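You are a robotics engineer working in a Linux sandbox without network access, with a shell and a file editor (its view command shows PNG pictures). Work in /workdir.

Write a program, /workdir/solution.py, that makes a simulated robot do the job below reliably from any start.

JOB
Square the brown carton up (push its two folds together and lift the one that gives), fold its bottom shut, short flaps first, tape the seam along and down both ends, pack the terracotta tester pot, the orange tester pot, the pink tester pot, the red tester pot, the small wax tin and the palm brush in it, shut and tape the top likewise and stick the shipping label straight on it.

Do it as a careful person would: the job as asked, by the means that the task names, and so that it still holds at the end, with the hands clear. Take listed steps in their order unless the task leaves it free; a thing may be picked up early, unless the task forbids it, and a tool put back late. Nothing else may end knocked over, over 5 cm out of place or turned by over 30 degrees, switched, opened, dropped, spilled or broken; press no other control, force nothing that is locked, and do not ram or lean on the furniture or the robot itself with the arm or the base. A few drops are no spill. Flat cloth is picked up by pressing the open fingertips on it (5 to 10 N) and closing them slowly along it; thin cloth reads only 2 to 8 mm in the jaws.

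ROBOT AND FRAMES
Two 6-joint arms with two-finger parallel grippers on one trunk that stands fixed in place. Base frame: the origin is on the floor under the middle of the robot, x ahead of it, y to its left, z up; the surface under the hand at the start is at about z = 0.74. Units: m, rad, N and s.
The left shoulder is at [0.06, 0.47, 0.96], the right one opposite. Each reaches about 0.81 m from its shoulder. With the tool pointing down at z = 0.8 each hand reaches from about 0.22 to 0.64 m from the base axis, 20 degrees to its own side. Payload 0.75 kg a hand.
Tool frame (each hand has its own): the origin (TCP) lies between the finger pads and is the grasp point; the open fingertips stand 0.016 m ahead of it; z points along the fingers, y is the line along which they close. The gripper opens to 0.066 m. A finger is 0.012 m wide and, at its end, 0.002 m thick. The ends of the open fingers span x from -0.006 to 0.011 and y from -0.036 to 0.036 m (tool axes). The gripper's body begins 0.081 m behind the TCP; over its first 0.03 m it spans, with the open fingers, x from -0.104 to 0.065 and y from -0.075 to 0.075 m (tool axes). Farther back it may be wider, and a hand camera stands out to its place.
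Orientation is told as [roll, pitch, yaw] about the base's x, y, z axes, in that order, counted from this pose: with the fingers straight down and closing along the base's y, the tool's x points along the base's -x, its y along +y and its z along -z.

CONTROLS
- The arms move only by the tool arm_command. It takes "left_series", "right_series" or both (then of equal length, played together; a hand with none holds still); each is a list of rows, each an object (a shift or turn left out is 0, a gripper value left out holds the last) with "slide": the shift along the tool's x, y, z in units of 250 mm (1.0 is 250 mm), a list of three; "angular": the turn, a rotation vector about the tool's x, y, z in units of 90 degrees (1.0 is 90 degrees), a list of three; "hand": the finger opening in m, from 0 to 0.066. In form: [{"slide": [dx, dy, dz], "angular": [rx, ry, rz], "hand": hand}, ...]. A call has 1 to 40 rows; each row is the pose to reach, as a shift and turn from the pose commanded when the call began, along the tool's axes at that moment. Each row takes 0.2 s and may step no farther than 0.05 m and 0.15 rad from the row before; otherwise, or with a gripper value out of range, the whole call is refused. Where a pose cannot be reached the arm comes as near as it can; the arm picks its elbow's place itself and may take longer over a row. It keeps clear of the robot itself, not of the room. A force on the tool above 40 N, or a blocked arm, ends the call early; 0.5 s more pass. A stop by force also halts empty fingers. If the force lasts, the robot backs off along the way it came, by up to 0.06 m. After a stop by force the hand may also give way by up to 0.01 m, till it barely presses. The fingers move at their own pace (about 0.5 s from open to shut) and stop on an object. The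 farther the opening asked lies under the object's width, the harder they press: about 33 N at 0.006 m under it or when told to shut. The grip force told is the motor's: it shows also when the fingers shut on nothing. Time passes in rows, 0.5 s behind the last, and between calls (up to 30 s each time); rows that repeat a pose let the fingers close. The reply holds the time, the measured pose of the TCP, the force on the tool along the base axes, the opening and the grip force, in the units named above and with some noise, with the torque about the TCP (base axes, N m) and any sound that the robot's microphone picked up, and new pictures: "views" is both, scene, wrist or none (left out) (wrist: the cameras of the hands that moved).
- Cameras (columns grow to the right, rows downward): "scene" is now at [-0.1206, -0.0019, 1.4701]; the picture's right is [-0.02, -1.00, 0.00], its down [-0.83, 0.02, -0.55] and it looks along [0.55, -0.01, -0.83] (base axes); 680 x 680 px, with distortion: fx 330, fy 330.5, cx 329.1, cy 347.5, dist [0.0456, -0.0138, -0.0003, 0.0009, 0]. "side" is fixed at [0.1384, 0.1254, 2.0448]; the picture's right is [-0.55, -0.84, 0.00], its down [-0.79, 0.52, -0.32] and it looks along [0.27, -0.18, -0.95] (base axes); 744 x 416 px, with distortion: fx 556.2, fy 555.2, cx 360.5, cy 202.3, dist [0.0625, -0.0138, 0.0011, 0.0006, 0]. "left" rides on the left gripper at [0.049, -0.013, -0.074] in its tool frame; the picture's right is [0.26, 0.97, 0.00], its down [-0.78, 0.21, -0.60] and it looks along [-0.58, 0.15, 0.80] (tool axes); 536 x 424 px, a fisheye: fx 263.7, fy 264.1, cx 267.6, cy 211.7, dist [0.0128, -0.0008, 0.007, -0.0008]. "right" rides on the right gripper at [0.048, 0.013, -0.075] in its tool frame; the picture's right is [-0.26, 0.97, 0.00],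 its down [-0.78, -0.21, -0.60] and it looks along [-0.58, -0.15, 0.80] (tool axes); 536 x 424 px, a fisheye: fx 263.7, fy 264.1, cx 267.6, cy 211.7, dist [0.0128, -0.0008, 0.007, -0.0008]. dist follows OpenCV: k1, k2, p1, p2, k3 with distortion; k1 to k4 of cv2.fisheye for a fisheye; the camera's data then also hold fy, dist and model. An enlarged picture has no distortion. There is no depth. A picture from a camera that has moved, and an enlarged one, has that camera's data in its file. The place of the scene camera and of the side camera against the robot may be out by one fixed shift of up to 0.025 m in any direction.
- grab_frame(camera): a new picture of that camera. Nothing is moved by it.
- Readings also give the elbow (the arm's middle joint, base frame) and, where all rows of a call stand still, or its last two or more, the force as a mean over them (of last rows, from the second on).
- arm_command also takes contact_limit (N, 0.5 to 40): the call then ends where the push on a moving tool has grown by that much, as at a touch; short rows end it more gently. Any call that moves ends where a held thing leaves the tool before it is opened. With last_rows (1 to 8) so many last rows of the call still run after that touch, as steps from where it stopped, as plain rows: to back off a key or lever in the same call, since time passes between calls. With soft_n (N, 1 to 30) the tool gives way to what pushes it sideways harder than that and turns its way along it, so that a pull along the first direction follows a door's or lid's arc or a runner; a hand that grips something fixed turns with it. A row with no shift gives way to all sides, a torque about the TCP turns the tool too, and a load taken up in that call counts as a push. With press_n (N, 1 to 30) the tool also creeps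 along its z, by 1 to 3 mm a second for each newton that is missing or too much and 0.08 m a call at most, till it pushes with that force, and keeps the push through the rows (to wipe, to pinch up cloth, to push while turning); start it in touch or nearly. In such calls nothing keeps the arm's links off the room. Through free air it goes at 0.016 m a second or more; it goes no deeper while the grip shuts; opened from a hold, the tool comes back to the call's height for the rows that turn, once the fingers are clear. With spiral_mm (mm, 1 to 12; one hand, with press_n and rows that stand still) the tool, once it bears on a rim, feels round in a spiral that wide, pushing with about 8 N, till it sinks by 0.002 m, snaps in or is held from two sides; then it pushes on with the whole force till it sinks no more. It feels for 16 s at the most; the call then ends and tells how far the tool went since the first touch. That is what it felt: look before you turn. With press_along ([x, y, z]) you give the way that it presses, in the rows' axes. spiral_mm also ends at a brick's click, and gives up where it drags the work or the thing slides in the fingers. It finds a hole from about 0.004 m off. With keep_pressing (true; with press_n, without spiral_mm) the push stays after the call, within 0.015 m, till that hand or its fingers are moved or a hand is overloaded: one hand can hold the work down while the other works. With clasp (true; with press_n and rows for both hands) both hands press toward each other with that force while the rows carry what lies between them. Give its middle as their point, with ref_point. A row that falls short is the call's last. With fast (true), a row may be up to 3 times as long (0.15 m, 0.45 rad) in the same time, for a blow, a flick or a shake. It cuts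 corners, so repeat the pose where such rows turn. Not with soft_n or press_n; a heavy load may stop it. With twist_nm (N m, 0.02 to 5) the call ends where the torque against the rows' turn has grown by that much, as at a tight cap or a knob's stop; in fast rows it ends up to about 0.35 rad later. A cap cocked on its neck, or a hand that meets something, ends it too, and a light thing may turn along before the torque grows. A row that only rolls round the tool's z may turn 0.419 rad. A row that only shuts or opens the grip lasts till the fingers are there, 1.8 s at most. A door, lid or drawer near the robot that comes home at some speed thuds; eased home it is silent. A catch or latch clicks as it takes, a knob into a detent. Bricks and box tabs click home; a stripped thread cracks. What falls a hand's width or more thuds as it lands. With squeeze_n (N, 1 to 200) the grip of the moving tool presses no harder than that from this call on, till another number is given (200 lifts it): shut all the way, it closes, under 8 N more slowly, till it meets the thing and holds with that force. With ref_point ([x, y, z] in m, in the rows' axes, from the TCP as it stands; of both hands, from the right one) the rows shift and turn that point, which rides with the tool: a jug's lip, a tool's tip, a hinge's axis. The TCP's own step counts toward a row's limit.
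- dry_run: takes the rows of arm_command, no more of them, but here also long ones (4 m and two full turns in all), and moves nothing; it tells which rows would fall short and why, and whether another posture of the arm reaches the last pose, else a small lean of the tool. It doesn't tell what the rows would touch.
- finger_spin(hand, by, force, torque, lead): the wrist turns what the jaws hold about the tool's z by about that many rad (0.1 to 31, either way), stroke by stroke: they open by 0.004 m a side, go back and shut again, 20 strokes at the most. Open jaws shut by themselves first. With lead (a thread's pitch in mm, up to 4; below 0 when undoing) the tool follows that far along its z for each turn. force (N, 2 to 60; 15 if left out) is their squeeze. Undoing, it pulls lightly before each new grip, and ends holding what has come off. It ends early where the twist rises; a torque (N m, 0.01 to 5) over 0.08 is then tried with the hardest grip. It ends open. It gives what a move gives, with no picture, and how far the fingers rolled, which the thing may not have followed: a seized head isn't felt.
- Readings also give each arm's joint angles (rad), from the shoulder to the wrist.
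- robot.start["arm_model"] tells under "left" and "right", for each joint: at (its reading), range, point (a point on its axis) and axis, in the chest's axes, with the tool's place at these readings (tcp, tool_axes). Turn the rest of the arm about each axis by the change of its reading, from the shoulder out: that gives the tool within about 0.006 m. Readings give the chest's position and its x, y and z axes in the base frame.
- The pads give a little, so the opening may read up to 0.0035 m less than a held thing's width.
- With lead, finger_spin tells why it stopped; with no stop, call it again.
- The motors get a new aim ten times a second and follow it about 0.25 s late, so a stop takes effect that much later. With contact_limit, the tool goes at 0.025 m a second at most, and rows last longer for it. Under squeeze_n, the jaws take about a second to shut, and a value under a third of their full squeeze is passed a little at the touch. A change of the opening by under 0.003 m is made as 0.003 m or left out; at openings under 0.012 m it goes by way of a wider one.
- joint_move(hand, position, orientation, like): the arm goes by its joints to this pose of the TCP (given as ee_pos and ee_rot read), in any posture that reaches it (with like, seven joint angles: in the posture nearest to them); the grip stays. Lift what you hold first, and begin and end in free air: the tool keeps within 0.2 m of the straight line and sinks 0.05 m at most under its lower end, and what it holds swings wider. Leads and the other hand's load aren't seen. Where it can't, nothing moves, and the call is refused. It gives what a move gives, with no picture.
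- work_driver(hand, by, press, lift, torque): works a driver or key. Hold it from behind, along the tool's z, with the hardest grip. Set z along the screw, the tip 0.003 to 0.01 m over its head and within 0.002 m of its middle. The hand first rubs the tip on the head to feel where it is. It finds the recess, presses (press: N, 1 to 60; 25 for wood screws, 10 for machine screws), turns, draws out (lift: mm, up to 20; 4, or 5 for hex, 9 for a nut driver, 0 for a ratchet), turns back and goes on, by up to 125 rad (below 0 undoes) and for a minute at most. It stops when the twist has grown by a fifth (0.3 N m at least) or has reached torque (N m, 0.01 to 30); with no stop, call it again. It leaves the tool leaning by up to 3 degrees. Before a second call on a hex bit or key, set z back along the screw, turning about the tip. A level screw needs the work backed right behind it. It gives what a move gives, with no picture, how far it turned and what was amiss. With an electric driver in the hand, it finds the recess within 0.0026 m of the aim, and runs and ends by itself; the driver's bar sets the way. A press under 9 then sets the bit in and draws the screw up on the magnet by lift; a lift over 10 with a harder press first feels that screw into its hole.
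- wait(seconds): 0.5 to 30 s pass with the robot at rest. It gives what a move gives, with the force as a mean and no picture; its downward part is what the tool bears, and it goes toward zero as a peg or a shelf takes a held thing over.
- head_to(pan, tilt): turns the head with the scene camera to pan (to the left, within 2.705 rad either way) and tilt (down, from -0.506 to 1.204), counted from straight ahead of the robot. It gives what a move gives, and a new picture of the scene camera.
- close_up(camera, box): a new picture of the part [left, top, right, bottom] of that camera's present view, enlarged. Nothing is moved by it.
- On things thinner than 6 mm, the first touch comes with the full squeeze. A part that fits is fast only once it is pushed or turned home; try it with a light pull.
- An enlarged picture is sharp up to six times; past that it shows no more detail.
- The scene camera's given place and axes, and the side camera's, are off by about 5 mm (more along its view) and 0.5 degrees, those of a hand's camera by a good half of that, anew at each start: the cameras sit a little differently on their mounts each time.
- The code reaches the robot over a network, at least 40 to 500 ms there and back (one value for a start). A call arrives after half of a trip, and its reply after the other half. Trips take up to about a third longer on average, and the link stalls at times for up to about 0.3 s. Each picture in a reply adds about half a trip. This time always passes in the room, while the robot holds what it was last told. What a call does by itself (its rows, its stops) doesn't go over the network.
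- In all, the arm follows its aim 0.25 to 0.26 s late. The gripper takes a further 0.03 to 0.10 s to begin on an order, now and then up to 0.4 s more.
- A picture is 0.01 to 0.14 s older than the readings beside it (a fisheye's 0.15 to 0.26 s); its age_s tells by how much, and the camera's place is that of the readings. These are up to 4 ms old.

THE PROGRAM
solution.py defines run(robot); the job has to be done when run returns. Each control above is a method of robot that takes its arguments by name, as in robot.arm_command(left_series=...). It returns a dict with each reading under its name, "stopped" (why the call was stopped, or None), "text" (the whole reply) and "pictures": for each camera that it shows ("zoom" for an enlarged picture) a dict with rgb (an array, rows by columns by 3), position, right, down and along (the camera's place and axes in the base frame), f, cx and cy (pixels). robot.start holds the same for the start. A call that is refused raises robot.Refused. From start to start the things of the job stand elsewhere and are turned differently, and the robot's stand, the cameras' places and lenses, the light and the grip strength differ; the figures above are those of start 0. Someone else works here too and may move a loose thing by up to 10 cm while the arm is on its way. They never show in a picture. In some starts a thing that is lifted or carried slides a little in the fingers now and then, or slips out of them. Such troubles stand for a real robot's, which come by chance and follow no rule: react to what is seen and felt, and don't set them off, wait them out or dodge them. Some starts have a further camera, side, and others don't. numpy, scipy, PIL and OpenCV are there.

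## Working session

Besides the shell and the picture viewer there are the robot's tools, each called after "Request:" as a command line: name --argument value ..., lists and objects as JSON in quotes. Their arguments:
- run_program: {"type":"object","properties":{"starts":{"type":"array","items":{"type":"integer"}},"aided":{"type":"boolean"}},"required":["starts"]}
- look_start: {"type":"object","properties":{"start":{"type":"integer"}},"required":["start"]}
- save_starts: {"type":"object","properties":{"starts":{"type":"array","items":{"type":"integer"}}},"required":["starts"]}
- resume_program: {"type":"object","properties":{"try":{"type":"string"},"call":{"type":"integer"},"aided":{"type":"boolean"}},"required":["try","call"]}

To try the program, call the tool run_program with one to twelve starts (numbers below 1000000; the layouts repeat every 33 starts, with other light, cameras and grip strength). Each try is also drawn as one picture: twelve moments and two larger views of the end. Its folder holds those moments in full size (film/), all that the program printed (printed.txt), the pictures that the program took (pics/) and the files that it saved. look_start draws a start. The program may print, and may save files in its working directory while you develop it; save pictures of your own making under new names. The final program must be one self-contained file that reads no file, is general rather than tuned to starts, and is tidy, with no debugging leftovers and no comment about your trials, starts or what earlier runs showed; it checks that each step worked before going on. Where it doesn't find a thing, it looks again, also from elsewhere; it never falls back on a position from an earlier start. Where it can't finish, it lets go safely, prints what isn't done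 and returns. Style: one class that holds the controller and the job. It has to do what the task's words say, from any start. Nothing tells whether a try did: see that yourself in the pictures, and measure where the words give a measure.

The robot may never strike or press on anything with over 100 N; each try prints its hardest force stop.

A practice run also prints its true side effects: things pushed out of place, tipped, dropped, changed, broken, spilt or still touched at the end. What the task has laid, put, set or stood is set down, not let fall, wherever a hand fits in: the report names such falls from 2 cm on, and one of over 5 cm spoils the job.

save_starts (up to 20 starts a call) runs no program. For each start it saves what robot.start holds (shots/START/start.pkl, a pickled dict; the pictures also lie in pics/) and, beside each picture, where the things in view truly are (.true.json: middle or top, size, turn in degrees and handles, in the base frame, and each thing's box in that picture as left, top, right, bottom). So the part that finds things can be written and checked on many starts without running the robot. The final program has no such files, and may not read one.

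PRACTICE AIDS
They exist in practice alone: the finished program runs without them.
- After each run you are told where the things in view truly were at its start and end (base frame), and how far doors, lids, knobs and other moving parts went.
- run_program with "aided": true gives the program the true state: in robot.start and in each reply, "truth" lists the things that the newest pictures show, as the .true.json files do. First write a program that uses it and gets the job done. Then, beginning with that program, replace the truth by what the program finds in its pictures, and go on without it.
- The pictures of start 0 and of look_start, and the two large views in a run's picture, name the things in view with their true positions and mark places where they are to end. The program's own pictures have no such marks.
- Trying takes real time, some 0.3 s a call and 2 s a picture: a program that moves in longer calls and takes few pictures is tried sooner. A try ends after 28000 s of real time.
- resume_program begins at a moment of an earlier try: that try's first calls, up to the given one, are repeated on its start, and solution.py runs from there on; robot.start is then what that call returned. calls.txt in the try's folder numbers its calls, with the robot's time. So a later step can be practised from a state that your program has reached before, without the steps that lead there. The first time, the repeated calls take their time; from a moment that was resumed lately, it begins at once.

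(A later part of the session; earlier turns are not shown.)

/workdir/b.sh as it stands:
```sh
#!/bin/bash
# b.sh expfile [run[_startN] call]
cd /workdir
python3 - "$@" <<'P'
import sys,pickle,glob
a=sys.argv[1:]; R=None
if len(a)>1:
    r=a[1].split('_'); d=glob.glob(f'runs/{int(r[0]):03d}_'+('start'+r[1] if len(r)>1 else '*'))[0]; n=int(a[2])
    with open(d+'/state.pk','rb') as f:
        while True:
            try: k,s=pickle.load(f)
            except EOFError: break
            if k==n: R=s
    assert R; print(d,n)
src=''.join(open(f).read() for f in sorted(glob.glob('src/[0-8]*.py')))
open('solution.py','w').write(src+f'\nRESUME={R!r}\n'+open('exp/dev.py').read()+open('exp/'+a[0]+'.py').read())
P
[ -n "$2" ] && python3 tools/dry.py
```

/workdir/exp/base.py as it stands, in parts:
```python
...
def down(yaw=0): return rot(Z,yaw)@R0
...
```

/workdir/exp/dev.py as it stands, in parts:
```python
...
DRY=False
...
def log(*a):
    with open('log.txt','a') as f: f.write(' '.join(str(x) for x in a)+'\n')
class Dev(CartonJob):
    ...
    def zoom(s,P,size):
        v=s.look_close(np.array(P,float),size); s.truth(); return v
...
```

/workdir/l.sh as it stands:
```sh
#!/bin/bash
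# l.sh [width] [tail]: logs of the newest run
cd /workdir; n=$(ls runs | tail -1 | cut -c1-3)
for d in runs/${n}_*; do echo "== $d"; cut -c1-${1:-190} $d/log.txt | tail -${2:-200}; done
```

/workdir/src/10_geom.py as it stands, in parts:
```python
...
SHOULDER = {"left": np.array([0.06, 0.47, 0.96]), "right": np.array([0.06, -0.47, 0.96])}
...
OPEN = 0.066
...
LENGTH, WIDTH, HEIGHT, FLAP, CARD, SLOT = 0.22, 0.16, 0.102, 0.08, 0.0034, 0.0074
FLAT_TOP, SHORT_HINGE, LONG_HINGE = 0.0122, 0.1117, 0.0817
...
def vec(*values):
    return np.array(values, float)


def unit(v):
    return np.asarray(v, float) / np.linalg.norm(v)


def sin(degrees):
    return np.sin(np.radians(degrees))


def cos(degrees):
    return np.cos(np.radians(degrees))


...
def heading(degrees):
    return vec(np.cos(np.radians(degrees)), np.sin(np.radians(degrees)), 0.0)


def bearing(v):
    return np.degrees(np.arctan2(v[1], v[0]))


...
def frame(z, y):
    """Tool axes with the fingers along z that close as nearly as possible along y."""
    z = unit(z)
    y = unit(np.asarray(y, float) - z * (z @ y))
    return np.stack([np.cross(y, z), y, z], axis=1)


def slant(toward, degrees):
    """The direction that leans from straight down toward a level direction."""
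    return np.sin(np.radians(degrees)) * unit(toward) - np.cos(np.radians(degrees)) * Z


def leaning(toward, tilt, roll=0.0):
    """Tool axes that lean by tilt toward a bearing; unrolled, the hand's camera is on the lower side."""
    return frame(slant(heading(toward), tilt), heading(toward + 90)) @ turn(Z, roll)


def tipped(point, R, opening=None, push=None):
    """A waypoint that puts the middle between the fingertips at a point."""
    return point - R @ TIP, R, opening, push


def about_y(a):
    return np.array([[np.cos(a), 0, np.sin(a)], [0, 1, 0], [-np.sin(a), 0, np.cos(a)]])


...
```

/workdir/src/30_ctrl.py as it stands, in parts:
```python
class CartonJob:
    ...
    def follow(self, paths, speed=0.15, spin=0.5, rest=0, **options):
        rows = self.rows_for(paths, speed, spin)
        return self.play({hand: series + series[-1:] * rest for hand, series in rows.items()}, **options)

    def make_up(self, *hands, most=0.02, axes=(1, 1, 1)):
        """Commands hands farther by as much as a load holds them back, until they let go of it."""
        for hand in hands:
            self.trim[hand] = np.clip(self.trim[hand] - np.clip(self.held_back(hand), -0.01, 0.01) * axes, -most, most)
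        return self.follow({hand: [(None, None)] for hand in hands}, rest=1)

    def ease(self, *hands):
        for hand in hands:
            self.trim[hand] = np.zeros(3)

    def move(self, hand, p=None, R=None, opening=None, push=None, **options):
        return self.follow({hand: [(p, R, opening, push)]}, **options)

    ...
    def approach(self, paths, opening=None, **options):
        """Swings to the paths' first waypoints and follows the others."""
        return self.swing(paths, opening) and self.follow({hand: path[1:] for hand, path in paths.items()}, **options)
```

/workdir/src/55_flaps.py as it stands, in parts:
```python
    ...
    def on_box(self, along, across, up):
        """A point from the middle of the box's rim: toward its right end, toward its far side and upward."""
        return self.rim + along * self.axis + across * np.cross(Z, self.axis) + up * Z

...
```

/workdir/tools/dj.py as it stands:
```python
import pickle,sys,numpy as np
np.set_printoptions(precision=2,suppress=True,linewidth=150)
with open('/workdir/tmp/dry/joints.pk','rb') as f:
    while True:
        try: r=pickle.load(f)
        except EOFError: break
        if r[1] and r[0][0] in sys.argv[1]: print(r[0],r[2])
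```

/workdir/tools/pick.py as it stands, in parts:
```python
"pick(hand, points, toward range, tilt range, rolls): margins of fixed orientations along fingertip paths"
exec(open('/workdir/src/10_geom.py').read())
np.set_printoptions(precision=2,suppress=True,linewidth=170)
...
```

View /workdir/tmp/m.png

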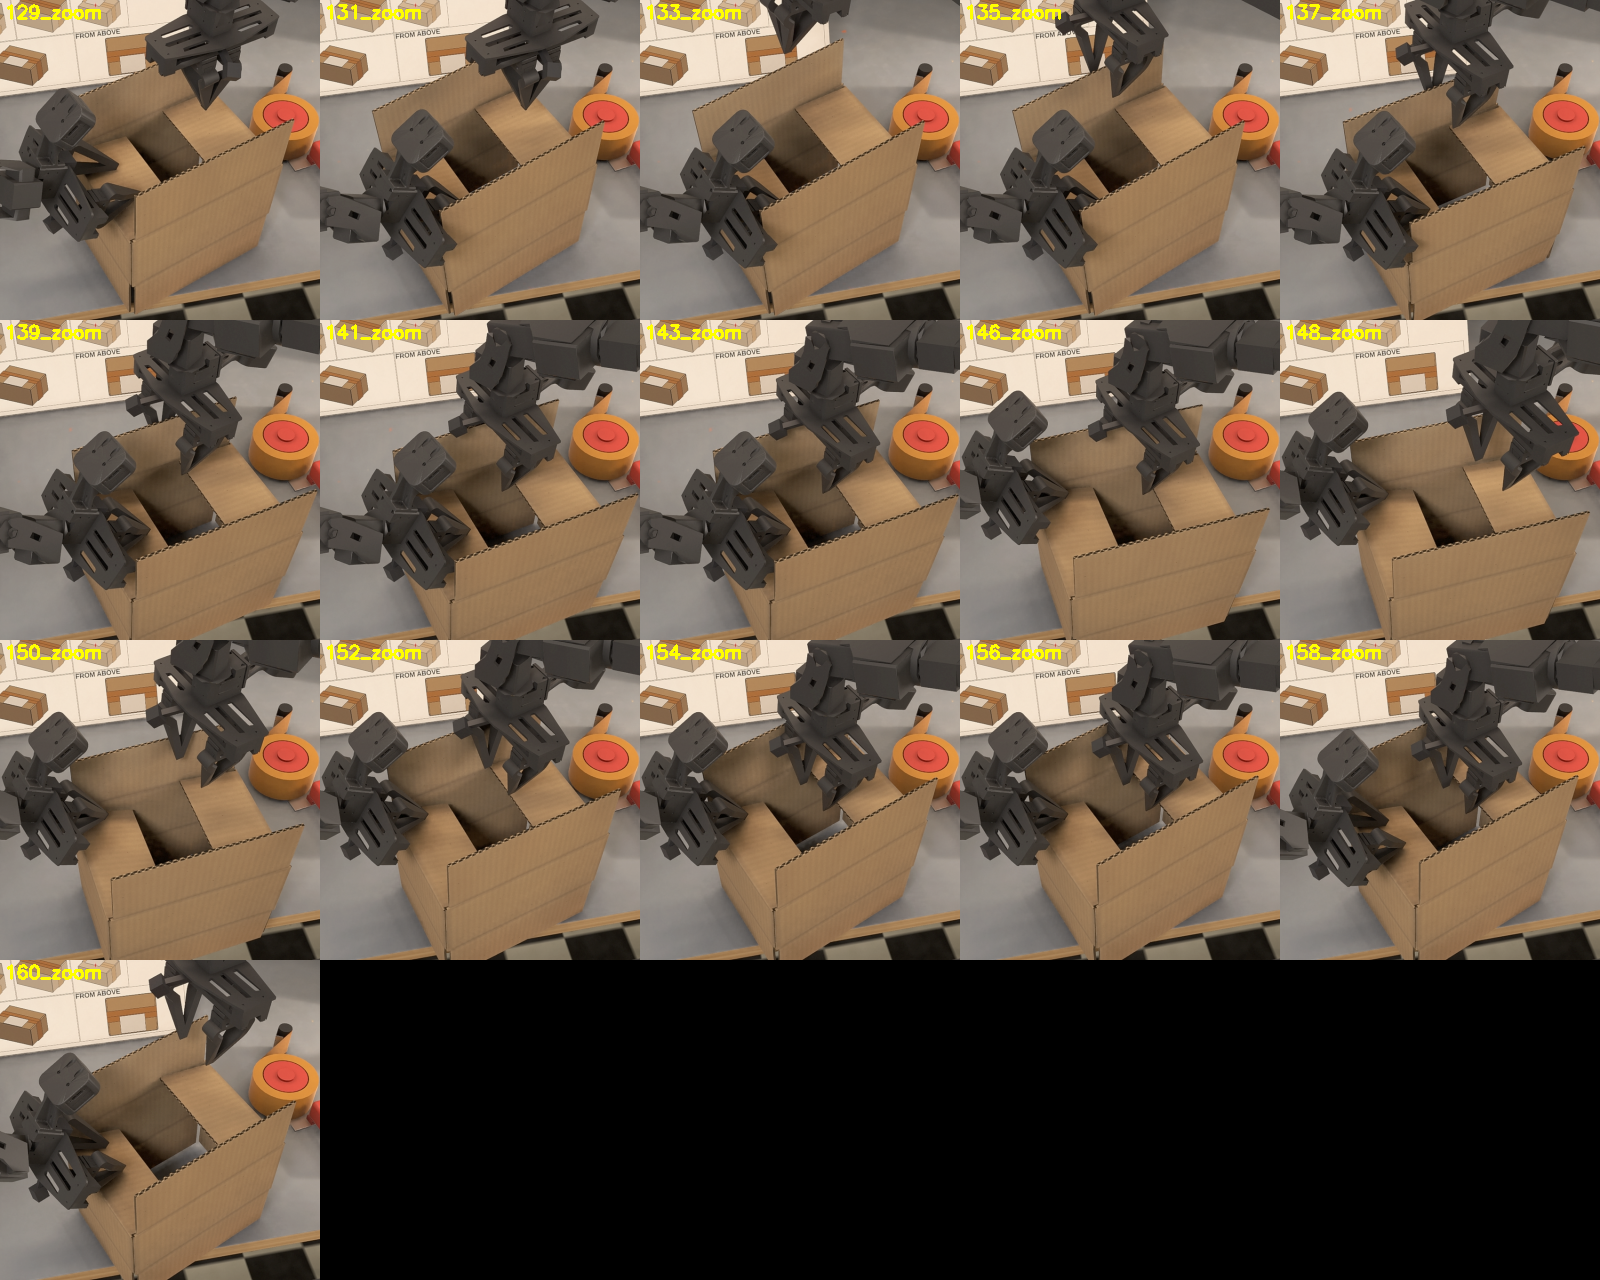

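```bash
cd /workdir
cat runs/041_*/log.txt | cut -c1-170 | head -24; cat exp/e29.py; cat >> exp/dev.py <<'E'
def setbox(b,end='bottom'):
    "rim centre and axis of the standing box from the truth"
    if DRY: return
    T=b.T; F={k.split()[0]:t for k,t in T.items() if k.endswith(end+' flap')}
    t=F.get('front') or F.get('back'); e=unit(vec(*t['axis'][:2],0)); e=e if e@b.axis>0 else -e; m=np.cross(Z,e)
    Lg=[vec(*F[k]['pivot']) for k in('front','back') if k in F]; S=[vec(*F[k]['pivot']) for k in('left','right') if k in F]
    est=[p-m*LONG_HINGE*np.sign((p-b.rim)@m) for p in Lg]+[p-e*SHORT_HINGE*np.sign((p-b.rim)@e)+.004*Z for p in S]
    c=np.mean(est,axis=0); log('  box',c,round(bearing(e),1),'moved',np.round((c-b.rim)@np.array([e,m,Z]).T*1000),'n',len(est)); b.rim,b.axis=c,e
E
```

```text
#74 t=224 l tip=[ 0.335 -0.026  1.035] d=[-1 -1  2] dR=[0 0 0] F=[-4  4  0] o=66.0 g=0
#74 t=224 r tip=[ 0.414 -0.242  1.025] d=[ 0 -1  1] dR=[1 0 0] F=[-8 -5 -4] o=65.8 g=0
  @75 brown carton [0.306, -0.184, 0.871] y-70.0 t90 | Bb=0 Bw=91 Fb=0 Lb=-0 Lw=89 Rb=0 Rw=89
#76 t=226 l tip=[ 0.342 -0.039  0.991] d=[2 0 4] dR=[0 0 0] F=[-2  6  2] o=49.9 g=0
#76 t=226 r tip=[ 0.414 -0.241  0.986] d=[ 1 -1  2] dR=[1 0 0] F=[2 1 3] o=65.8 g=0
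  @77 brown carton [0.306, -0.184, 0.871] y-70.0 t90 | Bb=0 Bw=91 Fb=0 Lb=-0 Lw=89 Rb=0 Rw=89
#78 t=229 l tip=[ 0.364 -0.103  0.918] d=[ 1 -1  3] dR=[0 0 0] F=[-3  6  4] o=49.9 g=0
#78 t=229 r tip=[ 0.387 -0.16   0.944] d=[2 1 3] dR=[ 1  0 -1] F=[ 2 -1  7] o=66.0 g=1
  @79 brown carton [0.304, -0.176, 0.871] y-69.0 t90 | Bb=0 Bw=91 Fb=0 Lb=94 Lw=89 Rb=70 Rw=89
#80 t=230 l tip=[ 0.365 -0.103  0.918] d=[ 2 -1  2] dR=[-1  0  0] F=[-1  2  6] o=49.9 g=0
#80 t=230 r tip=[ 0.384 -0.159  0.938] d=[ 0  2 -2] dR=[ 1  0 -1] F=[4 2 6] o=65.8 g=1
  @81 brown carton [0.303, -0.176, 0.871] y-70.0 t90 | Bb=0 Bw=90 Fb=0 Lb=94 Lw=90 Rb=75 Rw=90
#82 t=232 r tip=[ 0.384 -0.157  0.914] d=[ 1 -1  0] dR=[ 1  0 -1] F=[1 0 6] o=65.8 g=0
  @83 brown carton [0.303, -0.176, 0.871] y-70.0 t90 | Bb=0 Bw=90 Fb=0 Lb=94 Lw=90 Rb=96 Rw=90
#84 t=233 r tip=[ 0.384 -0.157  0.913] d=[ 1 -1 -1] dR=[ 1  0 -1] F=[ 1 -1  6] o=65.8 g=0
  @85 brown carton [0.303, -0.176, 0.871] y-70.0 t90 | Bb=0 Bw=90 Fb=0 Lb=94 Lw=90 Rb=96 Rw=90
#86 t=235 l tip=[ 0.334 -0.025  1.015] d=[-1  1  2] dR=[0 0 0] F=[ 3 -7 -3] o=49.9 g=0
#86 t=235 r tip=[ 0.384 -0.157  0.911] d=[ 1 -1 -3] dR=[ 1  0 -1] F=[3 0 7] o=65.7 g=0
  @87 brown carton [0.303, -0.176, 0.871] y-70.0 t90 | Bb=0 Bw=90 Fb=0 Lb=82 Lw=90 Rb=98 Rw=90
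#88 t=239 l tip=[ 0.278 -0.131  0.986] d=[4 1 0] dR=[0 0 0] F=[ 0 -9 -2] o=0.0 g=26
  @89 brown carton [0.303, -0.176, 0.871] y-70.0 t90 | Bb=0 Bw=90 Fb=0 Lb=83 Lw=90 Rb=99 Rw=90
#90 t=241 l tip=[ 0.31  -0.119  0.981] d=[-3 -2  1] dR=[ 1 -1  0] F=[ -3 -12   2] o=0.0 g=26
  @91 brown carton [0.314, -0.158, 0.871] y-79.0 t90 | Bb=0 Bw=88 Fb=8 Lb=70 Lw=92 Rb=100 Rw=92
#92 t=242 l tip=[ 0.309 -0.12   0.968] d=[-17  -7  -2] dR=[ 0  0 -1] F=[ -4 -12   2] o=0.0 g=25
def script(b):
    b.watch=(vec(.38,-.15,.92),.45); self=b
    b.rim,b.axis=vec(.383,-.156,.922),heading(-70); yaw=-70
    def short(side, angle, radius, at=0):
        return self.on_box(side * (SHORT_HINGE - radius * sin(angle) + 0.003 * cos(angle)), at, radius * cos(angle) + 0.003 * sin(angle) - 0.004)
    L=lambda a,r:tipped(short(-1,a,r),leaning(yaw,75-max(a,0)*.1),0.05)
    R=lambda a,r:tipped(short(1,a,r)-0.034*b.axis,leaning(yaw+90,0),OPEN)
    up=lambda w,z:(w[0]+z*Z,*w[1:])
    b.approach({'left':[up(L(-20,.07),.05),L(-8,.07)],'right':[up(R(-8,.068),.04),R(-8,.068)]})
    for A in ((0,10),(20,30),(45,60),(75,90)):
        b.follow({'left':[L(a,.07-a/4500) for a in A],'right':[R(a,.068+a/10000) for a in A]},speed=0.04)
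    b.follow({'left':[up(L(90,.02),.04),up(L(-20,.07),.02)]})
    dumpT(b)
```

```bash
cd /workdir && cat > exp/e32.py <<'E'
def script(b):
    b.watch=(vec(.38,-.15,.92),.4); self=b
    b.zoom(*b.watch); setbox(b); yaw=bearing(b.axis); across=np.cross(Z,b.axis)
    def spot(side, angle, radius, at):
        return self.on_box(at, side * (LONG_HINGE - radius * sin(angle) + 0.004 * cos(angle)), radius * cos(angle) + 0.003 * sin(angle))
    hold=lambda m,h,push:tipped(b.on_box(0,m,h),leaning(yaw+90,0),OPEN,-push*Z)
    b.follow({'right':[hold(0.0,.014,3),hold(0.02,.004,3),hold(.04,-.009,3)]},speed=.04); b.make_up('right')
    b.ease('left')
    b.follow({'left':[tipped(b.on_box(-.06,0,.02),leaning(yaw,60),push=0),tipped(b.on_box(-.15,0,.06),leaning(yaw,60),0.0)],'right':[(None,None,None,-6*Z)]*2})
    setbox(b)
    def left(angle, up=0.0):
        return tipped(spot(-1, angle, 0.07-max(angle,0)/4500, -0.03) + up * Z, leaning(yaw + 35, 55), 0.0, (angle > 0) * (1+angle/25) * slant(across, 90 - angle))
    b.follow({'left':[tipped(b.on_box(-.15,-.11,.08),leaning(yaw+35,55),0.0),left(-25),left(-8)]})
    b.follow({'left':[left(a) for a in (0,15)]},speed=.05)
    b.follow({'left':[left(a) for a in (30,)]},speed=.05)
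    b.follow({'left':[left(a) for a in (45,60)]},speed=.05)
    b.follow({'left':[left(a) for a in (75,90)]},speed=.05)
    b.move('left',push=-9*Z); setbox(b)
    def right(side, angle, up=0.0, at=0.03):
        point = spot(side, angle, 0.07 - max(angle,0) / 7000, at) - side * 0.025 * across + up * Z
        return tipped(point, leaning(yaw, 0), 0.05, (angle > 0) * (1+angle/25) * slant(-side * across, 90 - angle))
    b.ease('right')
    b.follow({'right':[hold(.04,.03,0),tipped(b.on_box(.03,.03,.11),leaning(yaw+90,0),.05),right(1,-8,.04),right(1,-8)]})
    b.follow({'right':[right(1,a) for a in (0,15,30)]},speed=.05)
    b.follow({'right':[right(1,a) for a in (45,60)]},speed=.05)
    b.follow({'right':[right(1,a) for a in (75,90)]},speed=.05)
    b.move('right',push=-9*Z); setbox(b)
E
./b.sh e32 41 81
```

```text
runs/041_start22 81
DRY t=27 ok
```

Request:
resume_program --try "041_start22" --call 81 --aided true

```text
start 22: the program ran to its end; ended at 248 s after 19 calls; force stops 0; side effects: kit carton right bottom is still touched; kit carton left bottom is still touched; kit carton front bottom is still touched; picture: runs/044_start22/film.png
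truly, at the start (base frame, m): brown carton middle [0.48, -0.005, 0.742], turned -90.0 degrees; terracotta tester pot middle [0.656, 0.117, 0.766], turned 44.0 degrees; brown carton inside top [0.435, -0.005, 0.823], turned -90.0 degrees; orange tester pot middle [0.316, 0.181, 0.766], turned 121.0 degrees; pink tester pot middle [0.449, 0.139, 0.766], turned -119.0 degrees; red tester pot middle [0.467, 0.268, 0.766], turned -69.0 degrees; small wax tin middle [0.548, 0.328, 0.754], turned -126.0 degrees; palm brush middle [0.35, 0.31, 0.771], turned 65.0 degrees; shipping label middle [0.64, 0.225, 0.815], turned -90.0 degrees; brown carton left bottom flap middle [0.393, 0.025, 0.748], turned to 0.0 degrees (shut 90.0, open 0.0); brown carton front bottom flap middle [0.389, -0.005, 0.742], turned to 0.0 degrees (shut 90.0, open 0.0); brown carton left wall middle [0.48, 0.025, 0.748], turned to 2.0 degrees (shut 90.0, open 0.0); brown carton back bottom flap middle [0.389, -0.165, 0.751], turned to 0.0 degrees (shut 90.0, open 0.0); brown carton back wall middle [0.48, -0.165, 0.751], turned to 178.0 degrees (shut 90.0, open 0.0); brown carton left top flap middle [0.567, 0.025, 0.748], turned to 0.0 degrees (shut 90.0, open 0.0); brown carton front top flap middle [0.571, -0.005, 0.742], turned to 0.0 degrees (shut 90.0, open 0.0)
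truly, at the end (base frame, m): brown carton middle [0.342, -0.185, 0.871], turned -58.0 degrees; terracotta tester pot middle [0.656, 0.117, 0.766], turned 44.0 degrees; brown carton inside top [0.411, -0.142, 0.916], turned -58.0 degrees; orange tester pot middle [0.316, 0.181, 0.766], turned 121.0 degrees; pink tester pot middle [0.449, 0.139, 0.766], turned -119.0 degrees; red tester pot middle [0.467, 0.268, 0.766], turned -69.0 degrees; small wax tin middle [0.548, 0.328, 0.754], turned -126.0 degrees; palm brush middle [0.35, 0.31, 0.771], turned 65.0 degrees; shipping label middle [0.64, 0.225, 0.815], turned -90.0 degrees; brown carton left bottom flap middle [0.373, -0.077, 0.922], turned to 84.0 degrees (shut 90.0, open 0.0); brown carton right bottom flap middle [0.446, -0.2, 0.913], turned to 96.9 degrees (shut 90.0, open 0.0); brown carton back bottom flap middle [0.477, -0.093, 0.963], turned to 0.3 degrees (shut 90.0, open 0.0); brown carton front bottom flap middle [0.339, -0.187, 0.963], turned to -4.9 degrees (shut 90.0, open 0.0); brown carton back wall middle [0.477, -0.093, 0.871], turned to 87.7 degrees (shut 90.0, open 0.0); brown carton right wall middle [0.468, -0.234, 0.871], turned to 92.3 degrees (shut 90.0, open 0.0); brown carton left wall middle [0.35, -0.044, 0.871], turned to 92.3 degrees (shut 90.0, open 0.0)
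truly, parts that move: brown carton left bottom flap turns from 90 (shut) to 0 (open) degrees: 0 at the start, 0 to 94.1 on the way, 84 at the end; brown carton front bottom flap turns from 90 (shut) to 0 (open) degrees: 0 at the start, -4.9 to 0 on the way, -4.9 at the end; brown carton left wall turns from 90 (shut) to 0 (open) degrees: 2 at the start, 2 to 92.3 on the way, 92.3 at the end; brown carton back bottom flap turns from 90 (shut) to 0 (open) degrees: 0 at the start, 0 to 0.3 on the way, 0.3 at the end; brown carton back wall turns from 90 (shut) to 0 (open) degrees: 178 at the start, 87.7 to 178 on the way, 87.7 at the end; brown carton left top flap turns from 90 (shut) to 0 (open) degrees: 0 at the start, 0 to 0 on the way, 0 at the end; brown carton front top flap turns from 90 (shut) to 0 (open) degrees: 0 at the start, 0 to 0 on the way, 0 at the end; brown carton right bottom flap turns from 90 (shut) to 0 (open) degrees: 75 at the start, 75 to 98.3 on the way, 96.9 at the end
```

```bash
cd /workdir && ./l.sh 170 45; python3 tools/m.py last -k zoom -c 5 -s 320
```

```text
== runs/044_start22
  @82 brown carton [0.303, -0.176, 0.871] y-70.0 t90 | Bb=0 Bw=90 Fb=0 Lb=94 Lw=90 Rb=75 Rw=90
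  box [ 0.38  -0.148  0.922] -69.6 moved [-9. -0.  0.] n 4
#83 t=233 r tip=[ 0.414 -0.135  0.911] d=[-3 -1 -2] dR=[1 0 0] F=[-9 -8  1] o=65.8 g=0
  @84 brown carton [0.327, -0.16, 0.871] y-66.0 t90 | Bb=0 Bw=92 Fb=0 Lb=94 Lw=88 Rb=98 Rw=88
#85 t=235 r tip=[ 0.417 -0.134  0.913] d=[0 0 0] dR=[1 0 0] F=[-10  -7   0] o=65.7 g=0
  @86 brown carton [0.327, -0.16, 0.871] y-66.0 t90 | Bb=0 Bw=92 Fb=0 Lb=94 Lw=88 Rb=96 Rw=88
#87 t=237 l tip=[ 0.326 -0.007  0.984] d=[-1  0  2] dR=[0 0 0] F=[ 3 -8 -3] o=0.0 g=26
#87 t=237 r tip=[ 0.418 -0.134  0.912] d=[ 0  0 -1] dR=[1 0 0] F=[-5 -5  3] o=65.5 g=0
  @88 brown carton [0.327, -0.16, 0.871] y-66.0 t90 | Bb=0 Bw=92 Fb=0 Lb=84 Lw=88 Rb=97 Rw=88
  box [ 0.403 -0.13   0.922] -65.7 moved [-7. 29.  0.] n 4
#89 t=238 l tip=[ 0.313 -0.012  0.987] d=[0 0 0] dR=[0 0 0] F=[ 4 -5 -3] o=0.0 g=26
    ["left hand out of reach, approached as far as the arm can: row 2 (row 2: the arm can't take that pose from this"]
  @90 brown carton [0.328, -0.16, 0.871] y-66.0 t90 | Bb=0 Bw=92 Fb=0 Lb=84 Lw=88 Rb=97 Rw=88
#91 t=239 l tip=[ 0.313 -0.012  0.987] d=[0 0 0] dR=[0 0 0] F=[ 2 -2 -1] o=0.0 g=25
    ["left hand out of reach, approached as far as the arm can: row 1 (row 1: the arm can't take that pose from this"]
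  @92 brown carton [0.328, -0.16, 0.871] y-66.0 t90 | Bb=0 Bw=92 Fb=0 Lb=84 Lw=88 Rb=97 Rw=88
#93 t=240 l tip=[ 0.313 -0.012  0.988] d=[0 0 0] dR=[0 0 0] F=[1 1 0] o=0.0 g=26
    ["left hand out of reach, approached as far as the arm can: row 1 (row 1: the arm can't take that pose from this"]
  @94 brown carton [0.328, -0.16, 0.871] y-66.0 t90 | Bb=0 Bw=92 Fb=0 Lb=84 Lw=88 Rb=97 Rw=88
#95 t=242 l tip=[ 0.314 -0.013  0.991] d=[0 0 0] dR=[0 0 0] F=[-1  3  1] o=0.0 g=25
    ["left hand out of reach, approached as far as the arm can: row 1 (row 1: the arm can't take that pose from this"]
  @96 brown carton [0.328, -0.16, 0.871] y-66.0 t90 | Bb=0 Bw=92 Fb=0 Lb=84 Lw=88 Rb=97 Rw=88
#97 t=246 l tip=[ 0.363 -0.119  0.957] d=[ 0 -4 32] dR=[-3  0  1] F=[-4 15 16] o=0.0 g=26
  @98 brown carton [0.341, -0.185, 0.871] y-58.0 t90 | Bb=0 Bw=88 Fb=-3 Lb=84 Lw=92 Rb=97 Rw=92
#99 t=248 l tip=[ 0.359 -0.12   0.954] d=[-3 -5 29] dR=[-4  2  2] F=[-3  7 20] o=0.0 g=26
  @100 brown carton [0.342, -0.185, 0.871] y-58.0 t90 | Bb=0 Bw=88 Fb=-5 Lb=84 Lw=92 Rb=97 Rw=92
  box [ 0.409 -0.139  0.922] -58.1 moved [11. -0.  0.] n 4
Traceback (most recent call last):
  File "solution.py", line 829, in run
  File "solution.py", line 896, in script
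  File "solution.py", line 785, in follow
  File "solution.py", line 495, in follow
  File "solution.py", line 807, in play
  File "solution.py", line 468, in play
  File "solution.py", line 459, in led_rows
RuntimeError: the right hand can't reach [ 0.47  -0.137  1.047] (joints [0.683 0.75  0.451 0.    1.941 1.112])
runs/044_start22 11
```

View /workdir/tmp/m.png

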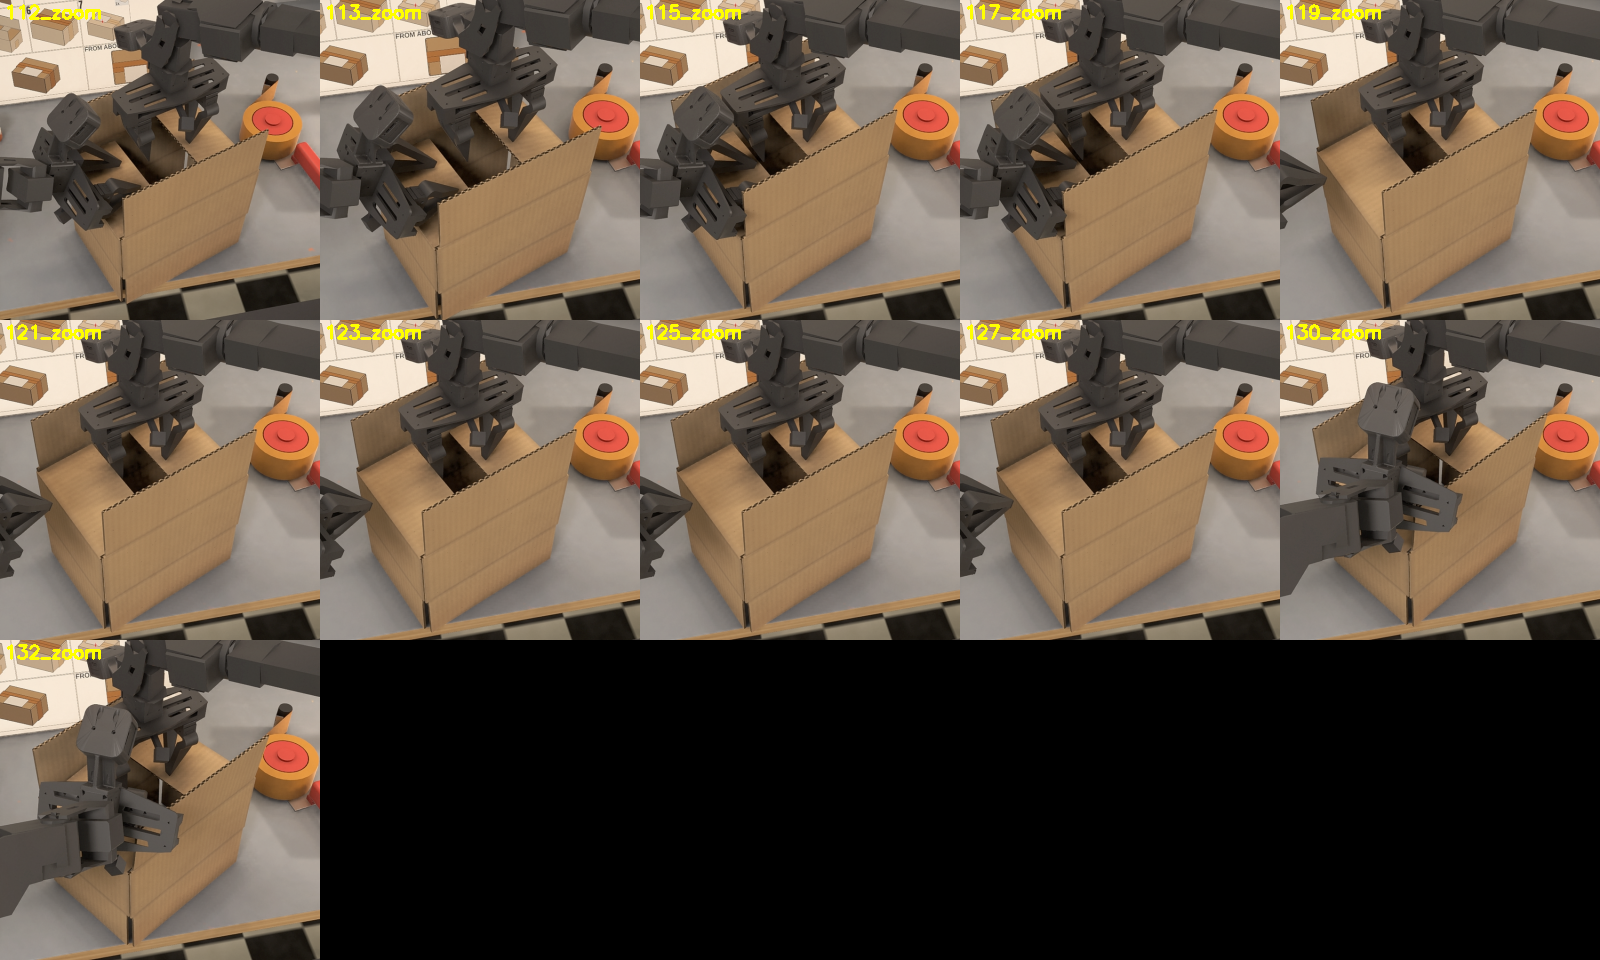

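```bash
cd /workdir
python3 - <<'E'
p='src/10_geom.py'; s=open(p).read()
s=s.replace('''def about_y(a):''','''def reaching(hand, point, tilt, opening=None, push=None, roll=0.0):
    """A waypoint for the fingertips with the hand leaning in its arm's plane, so that the forearm need not roll."""
    return tipped(point, leaning(bearing(point - SHOULDER[hand]), tilt, roll), opening, push)


def about_y(a):''',1)
open(p,'w').write(s)
E
cat > src/55_flaps.py <<'E'

    # ------------------------------------------------------------------ folding the flaps

    def on_box(self, along, across, up):
        """A point from the middle of the box's rim: toward its right end, toward its far side and upward."""
        return self.rim + along * self.axis + across * np.cross(Z, self.axis) + up * Z

    def on_flap(self, outward, angle, radius, aside=0.0):
        """A point on the outer face of the flap that is hinged toward outward, and the push that folds it."""
        long = abs(outward @ self.axis) < 0.5
        hinge = self.rim + (LONG_HINGE * outward if long else SHORT_HINGE * outward - 0.004 * Z)
        inward = slant(-outward, 90 - angle)
        moment = (0.0014 if long else 0.001) * (angle > 0) * (2 * angle + 30)
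        return hinge + radius * slant(-outward, 180 - angle) - CARD / 2 * inward + aside, moment / radius * inward

    def fold_short_flaps(self):
        """Both hands fold a flap each; the right hand's open fingers end holding both down."""
        aside = 0.012 * np.cross(Z, self.axis)

        def left(angle, up=0.0):
            point, push = self.on_flap(-self.axis, angle, 0.068 - max(angle, 0) / 9000, aside)
            return reaching("left", point + (up + 0.003 * sin(angle)) * Z, 72 - max(angle, 0) * 0.12, 0.04, push)

        def right(angle, up=0.0):
            point, push = self.on_flap(self.axis, angle, 0.075, aside)
            R = frame(slant(self.axis, max(angle, 0) / 10), -self.axis)
            return tipped(point + OPEN / 2 * R[:, 1] + up * Z, R, OPEN, push)

        self.approach({"left": [left(-20, 0.05), left(-8)], "right": [right(-8, 0.04), right(-8)]})
        self.follow({"left": [left(angle) for angle in (0, 15, 30, 45, 60, 75, 90, 96, 96)],
                     "right": [right(angle) for angle in (0, 15, 30, 45, 58, 68, 76, 85, 96)]}, speed=0.05)
        self.follow({"left": [reaching("left", self.on_box(-0.06, 0.01, 0.02), 60, push=0),
                              reaching("left", self.on_box(-0.16, 0, 0.06), 50, 0.0)],
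                     "right": [(None, None, None, -5.5 * Z)] * 2})

    def fold_long_flaps(self):
        """The left hand folds the near flap, the right hand the far one; the left hand ends holding both down."""
        across = np.cross(Z, self.axis)

        def left(angle, up=0.0):
            point, push = self.on_flap(-across, angle, 0.07 - max(angle - 30, 0) / 2000, -0.05 * self.axis)
            return reaching("left", point - 0.004 * cos(angle) * across + (up + 0.003 * sin(angle)) * Z, 50, 0.0, push)

        def right(angle, up=0.0):
            point, push = self.on_flap(across, angle, 0.066, 0.025 * self.axis)
            return tipped(point - 0.025 * across + up * Z, leaning(bearing(self.axis), 0), 0.05, push)

        self.follow({"left": [reaching("left", self.on_box(-0.16, -0.105, 0.07), 50), left(-18), left(-8)]})
        self.follow({"left": [left(angle) for angle in (0, 15)]}, speed=0.05)
        self.follow({"left": [left(angle) for angle in (30, 45)]}, speed=0.05)
        self.follow({"right": [(self.aim["right"][0] + 0.02 * Z, None, 0.05, 0),
                               tipped(self.on_box(0.02, 0.02, 0.095), leaning(bearing(self.axis) + 90, 0))]})
        self.follow({"left": [left(angle) for angle in (60, 75, 90)]}, speed=0.05)
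        self.move("left", push=-9 * Z)
        self.follow({"right": [right(-8, 0.03), right(-8)]})
        self.follow({"right": [right(angle) for angle in (0, 15, 30, 45)]}, speed=0.05)
        self.follow({"right": [right(angle) for angle in (60, 75, 90)]}, speed=0.05)
        self.move("right", push=-9 * Z)
        self.follow({"left": [reaching("left", self.on_box(-0.06, -0.04, 0.02), 50, push=0),
                              reaching("left", self.on_box(-0.08, 0, 0.02), 45, 0.04),
                              reaching("left", self.on_box(-0.08, 0, 0.004), 45, 0.04, -9 * Z)]}, speed=0.08)
        self.follow({"right": [tipped(self.on_box(0.03, 0, 0.08), leaning(bearing(self.axis), 0), push=0)]})
E
cat > exp/e33.py <<'E'
def script(b):
    b.watch=(vec(.38,-.15,.92),.4); self=b
    b.rim,b.axis=vec(.383,-.156,.922),heading(-70)
    b.zoom(*b.watch); setbox(b)
    b.fold_short_flaps(); setbox(b)
    b.fold_long_flaps(); setbox(b)
E
./b.sh e33 38 73; python3 tools/dj.py l | head -60
```

```text
runs/038_start22 73
DRY t=37 ok
left [-1.05  0.14  1.9   0.02 -0.18 -0.03]
left [-1.05  0.26  1.92  0.02 -0.3  -0.03]
left [-1.07  0.56  1.54  0.02  0.01 -0.03]
left [-1.05  0.13  1.82  0.01  0.3  -0.03]
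left [-1.23  0.45  1.28  0.02  0.5  -0.04]
left [-1.17  0.46  1.28  0.03  0.5  -0.03]
left [-1.12  0.5   1.33  0.03  0.45 -0.03]
left [-1.15  0.57  1.41  0.02  0.36 -0.04]
left [-1.15  0.57  1.41  0.02  0.37 -0.04]
left [-1.07  0.51  1.46  0.02  0.45 -0.04]
```

Request:
resume_program --try "038_start22" --call 73 --aided true

```text
start 22: the program ran to its end; ended at 258 s after 33 calls; force stops 0; side effects: none; picture: runs/045_start22/film.png
truly, at the start (base frame, m): brown carton middle [0.48, -0.005, 0.742], turned -90.0 degrees; terracotta tester pot middle [0.656, 0.117, 0.766], turned 44.0 degrees; brown carton inside top [0.435, -0.005, 0.823], turned -90.0 degrees; orange tester pot middle [0.316, 0.181, 0.766], turned 121.0 degrees; pink tester pot middle [0.449, 0.139, 0.766], turned -119.0 degrees; red tester pot middle [0.467, 0.268, 0.766], turned -69.0 degrees; small wax tin middle [0.548, 0.328, 0.754], turned -126.0 degrees; palm brush middle [0.35, 0.31, 0.771], turned 65.0 degrees; shipping label middle [0.64, 0.225, 0.815], turned -90.0 degrees; brown carton left bottom flap middle [0.393, 0.025, 0.748], turned to 0.0 degrees (shut 90.0, open 0.0); brown carton front bottom flap middle [0.389, -0.005, 0.742], turned to 0.0 degrees (shut 90.0, open 0.0); brown carton left wall middle [0.48, 0.025, 0.748], turned to 2.0 degrees (shut 90.0, open 0.0); brown carton back bottom flap middle [0.389, -0.165, 0.751], turned to 0.0 degrees (shut 90.0, open 0.0); brown carton back wall middle [0.48, -0.165, 0.751], turned to 178.0 degrees (shut 90.0, open 0.0); brown carton left top flap middle [0.567, 0.025, 0.748], turned to 0.0 degrees (shut 90.0, open 0.0); brown carton front top flap middle [0.571, -0.005, 0.742], turned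 to 0.0 degrees (shut 90.0, open 0.0)
truly, at the end (base frame, m): brown carton middle [0.333, -0.149, 0.871], turned -122.0 degrees; terracotta tester pot middle [0.656, 0.117, 0.766], turned 44.0 degrees; brown carton inside top [0.403, -0.192, 0.916], turned -122.0 degrees; orange tester pot middle [0.316, 0.181, 0.766], turned 121.0 degrees; pink tester pot middle [0.449, 0.139, 0.766], turned -119.0 degrees; red tester pot middle [0.467, 0.268, 0.766], turned -69.0 degrees; small wax tin middle [0.548, 0.328, 0.754], turned -126.0 degrees; palm brush middle [0.35, 0.31, 0.771], turned 65.0 degrees; shipping label middle [0.64, 0.225, 0.815], turned -90.0 degrees; brown carton front bottom flap middle [0.338, -0.152, 0.962], turned to 7.8 degrees (shut 90.0, open 0.0); brown carton back bottom flap middle [0.475, -0.232, 0.963], turned to 0.3 degrees (shut 90.0, open 0.0); brown carton left bottom flap middle [0.445, -0.126, 0.938], turned to 60.9 degrees (shut 90.0, open 0.0); brown carton right bottom flap middle [0.366, -0.251, 0.924], turned to 82.6 degrees (shut 90.0, open 0.0); brown carton left wall middle [0.463, -0.096, 0.871], turned to 91.5 degrees (shut 90.0, open 0.0); brown carton front top flap middle [0.334, -0.149, 0.78], turned to 0.3 degrees (shut 90.0, open 0.0); brown carton left top flap middle [0.463, -0.096, 0.784], turned to -0.0 degrees (shut 90.0, open 0.0)
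truly, parts that move: brown carton left bottom flap turns from 90 (shut) to 0 (open) degrees: 0 at the start, 0 to 103.9 on the way, 60.9 at the end; brown carton front bottom flap turns from 90 (shut) to 0 (open) degrees: 0 at the start, 0 to 28.7 on the way, 7.8 at the end; brown carton left wall turns from 90 (shut) to 0 (open) degrees: 2 at the start, 2 to 91.7 on the way, 91.5 at the end; brown carton back bottom flap turns from 90 (shut) to 0 (open) degrees: 0 at the start, 0 to 0.3 on the way, 0.3 at the end; brown carton back wall turns from 90 (shut) to 0 (open) degrees: 178 at the start, 88.3 to 178 on the way, 88.3 at the end; brown carton left top flap turns from 90 (shut) to 0 (open) degrees: 0 at the start, 0 to 0 on the way, -0 at the end; brown carton front top flap turns from 90 (shut) to 0 (open) degrees: 0 at the start, 0 to 0.3 on the way, 0.3 at the end; brown carton right bottom flap turns from 90 (shut) to 0 (open) degrees: 0 at the start, 0 to 97.2 on the way, 82.6 at the end
```

```bash
cd /workdir && ./l.sh 170 55; python3 tools/m.py last -k zoom -c 6 -s 280
```

```text
== runs/045_start22
  @74 brown carton [0.306, -0.184, 0.871] y-70.0 t90 | red tape gun [0.515, -0.417, 0.769] y10.0 t0 | Fb=0 Rb=0 Rt=0 Rw=89
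  box [ 0.383 -0.157  0.922] -70.1 moved [1. 0. 0.] n 2
#75 t=224 l tip=[ 0.348 -0.026  1.031] d=[ 0 -2  1] dR=[ 0  0 -1] F=[-2  6  0] o=66.0 g=0
#75 t=224 r tip=[ 0.426 -0.239  1.033] d=[ 0 -1  1] dR=[1 0 0] F=[-8 -6 -4] o=65.8 g=0
  @76 brown carton [0.306, -0.184, 0.871] y-70.0 t90 | Bb=0 Bw=91 Fb=0 Lb=-0 Lw=89 Rb=0 Rw=89
#77 t=225 l tip=[ 0.353 -0.037  0.987] d=[0 0 2] dR=[0 0 0] F=[1 2 2] o=40.0 g=0
#77 t=225 r tip=[ 0.426 -0.239  0.993] d=[ 1 -1  1] dR=[ 1  0 -1] F=[3 1 3] o=65.8 g=0
  @78 brown carton [0.306, -0.184, 0.871] y-70.0 t90 | Bb=0 Bw=91 Fb=0 Lb=-0 Lw=89 Rb=0 Rw=89
#79 t=230 l tip=[ 0.373 -0.101  0.913] d=[-3  0 -4] dR=[1 0 0] F=[-2  3  3] o=40.0 g=0
#79 t=230 r tip=[ 0.397 -0.154  0.909] d=[1 2 3] dR=[1 0 0] F=[0 0 6] o=66.0 g=1
  @80 brown carton [0.307, -0.187, 0.871] y-69.0 t90 | Bb=0 Bw=91 Fb=0 Lb=101 Lw=89 Rb=94 Rw=89
#81 t=232 l tip=[ 0.33  -0.007  0.983] d=[ 1 -1  1] dR=[0 0 0] F=[ 2 -8 -2] o=0.0 g=25
#81 t=232 r tip=[ 0.397 -0.154  0.907] d=[1 2 0] dR=[ 2  0 -1] F=[ 2 -1  6] o=65.7 g=0
  @82 brown carton [0.307, -0.187, 0.871] y-69.0 t90 | Bb=0 Bw=91 Fb=0 Lb=103 Lw=89 Rb=96 Rw=89
  box [ 0.384 -0.159  0.922] -68.8 moved [ 2. -0.  0.] n 4
#83 t=235 l tip=[ 0.276 -0.145  1.003] d=[ 1  2 13] dR=[-1  0  0] F=[-2  4 -2] o=0.0 g=26
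  @84 brown carton [0.307, -0.187, 0.871] y-69.0 t90 | Bb=0 Bw=91 Fb=0 Lb=104 Lw=89 Rb=97 Rw=89
#85 t=236 l tip=[ 0.295 -0.139  1.002] d=[-6 -1 11] dR=[-1 -1 -1] F=[-2 -3  2] o=0.0 g=26
  @86 brown carton [0.307, -0.187, 0.871] y-69.0 t90 | Bb=0 Bw=91 Fb=7 Lb=104 Lw=89 Rb=97 Rw=89
#87 t=238 l tip=[ 0.305 -0.136  0.999] d=[0 0 0] dR=[0 0 0] F=[-5  0  7] o=0.0 g=26
    ['left hand out of reach, approached as far as the arm can: row 2 (row 2: the arm would meet the other arm; shor']
  @88 brown carton [0.307, -0.187, 0.871] y-69.0 t90 | Bb=0 Bw=91 Fb=14 Lb=104 Lw=89 Rb=97 Rw=89
#89 t=239 r tip=[ 0.397 -0.154  0.904] d=[0 0 0] dR=[0 0 0] F=[ 0 -2  4] o=49.5 g=0
    ['right hand out of reach, approached as far as the arm can: row 1 (row 1: the arm would meet the other arm; sho']
  @90 brown carton [0.309, -0.186, 0.871] y-69.0 t90 | Bb=0 Bw=91 Fb=14 Lb=97 Lw=89 Rb=87 Rw=89
#91 t=241 l tip=[ 0.322 -0.131  0.99 ] d=[0 0 0] dR=[0 0 0] F=[-4 -2  8] o=0.0 g=26
    ['left hand out of reach, approached as far as the arm can: row 3 (row 3: the arm would meet the other arm; shor']
  @92 brown carton [0.31, -0.186, 0.871] y-69.0 t90 | Bb=0 Bw=91 Fb=27 Lb=97 Lw=89 Rb=87 Rw=89
#93 t=243 l tip=[ 0.32  -0.127  0.988] d=[0 0 0] dR=[0 0 0] F=[-2 -7  8] o=0.0 g=25
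    ['left hand out of reach, approached as far as the arm can: row 5 (row 5: the arm would meet the other arm; shor']
  @94 brown carton [0.308, -0.185, 0.872] y-69.0 t90 | Bb=0 Bw=91 Fb=29 Lb=98 Lw=89 Rb=88 Rw=89
#95 t=247 r tip=[ 0.453 -0.157  0.989] d=[-3  1  2] dR=[0 0 0] F=[12 10  4] o=49.8 g=0
  @96 brown carton [0.329, -0.157, 0.871] y-85.0 t90 | Bb=0 Bw=91 Fb=12 Lb=81 Lw=89 Rb=73 Rw=89
#97 t=249 r tip=[ 0.395 -0.173  0.97 ] d=[-8  5  0] dR=[0 1 0] F=[9 7 2] o=49.8 g=0
  @98 brown carton [0.33, -0.157, 0.871] y-85.0 t90 | Bb=0 Bw=91 Fb=12 Lb=81 Lw=89 Rb=73 Rw=89
#99 t=252 r tip=[ 0.381 -0.184  0.925] d=[-3  2  1] dR=[0 0 0] F=[2 1 5] o=49.6 g=0
  @100 brown carton [0.319, -0.159, 0.871] y-101.0 t90 | Bb=0 Bw=90 Fb=9 Lb=72 Lw=90 Rb=86 Rw=90
#101 t=253 r tip=[ 0.38  -0.185  0.92 ] d=[-4  1 -4] dR=[0 0 0] F=[3 2 6] o=49.6 g=0
  @102 brown carton [0.318, -0.159, 0.871] y-101.0 t90 | Bb=0 Bw=90 Fb=9 Lb=72 Lw=90 Rb=90 Rw=90
#103 t=256 l tip=[ 0.365 -0.06   0.896] d=[ 10  24 -30] dR=[5 3 2] F=[ 0 -2  3] o=40.0 g=0
  @104 brown carton [0.333, -0.15, 0.871] y-122.0 t90 | Bb=0 Bw=88 Fb=8 Lb=61 Lw=92 Rb=92 Rw=92
#105 t=258 r tip=[ 0.391 -0.185  1.003] d=[-4  2  1] dR=[0 0 0] F=[-1 -1 -5] o=49.8 g=0
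  @106 brown carton [0.333, -0.149, 0.871] y-122.0 t90 | Bb=0 Fb=8 Ft=0 Lb=61 Lt=-0 Lw=92 Rb=83
  box [ 0.404 -0.191  0.922] -121.9 moved [16. 34.  0.] n 4
runs/045_start22 18
```

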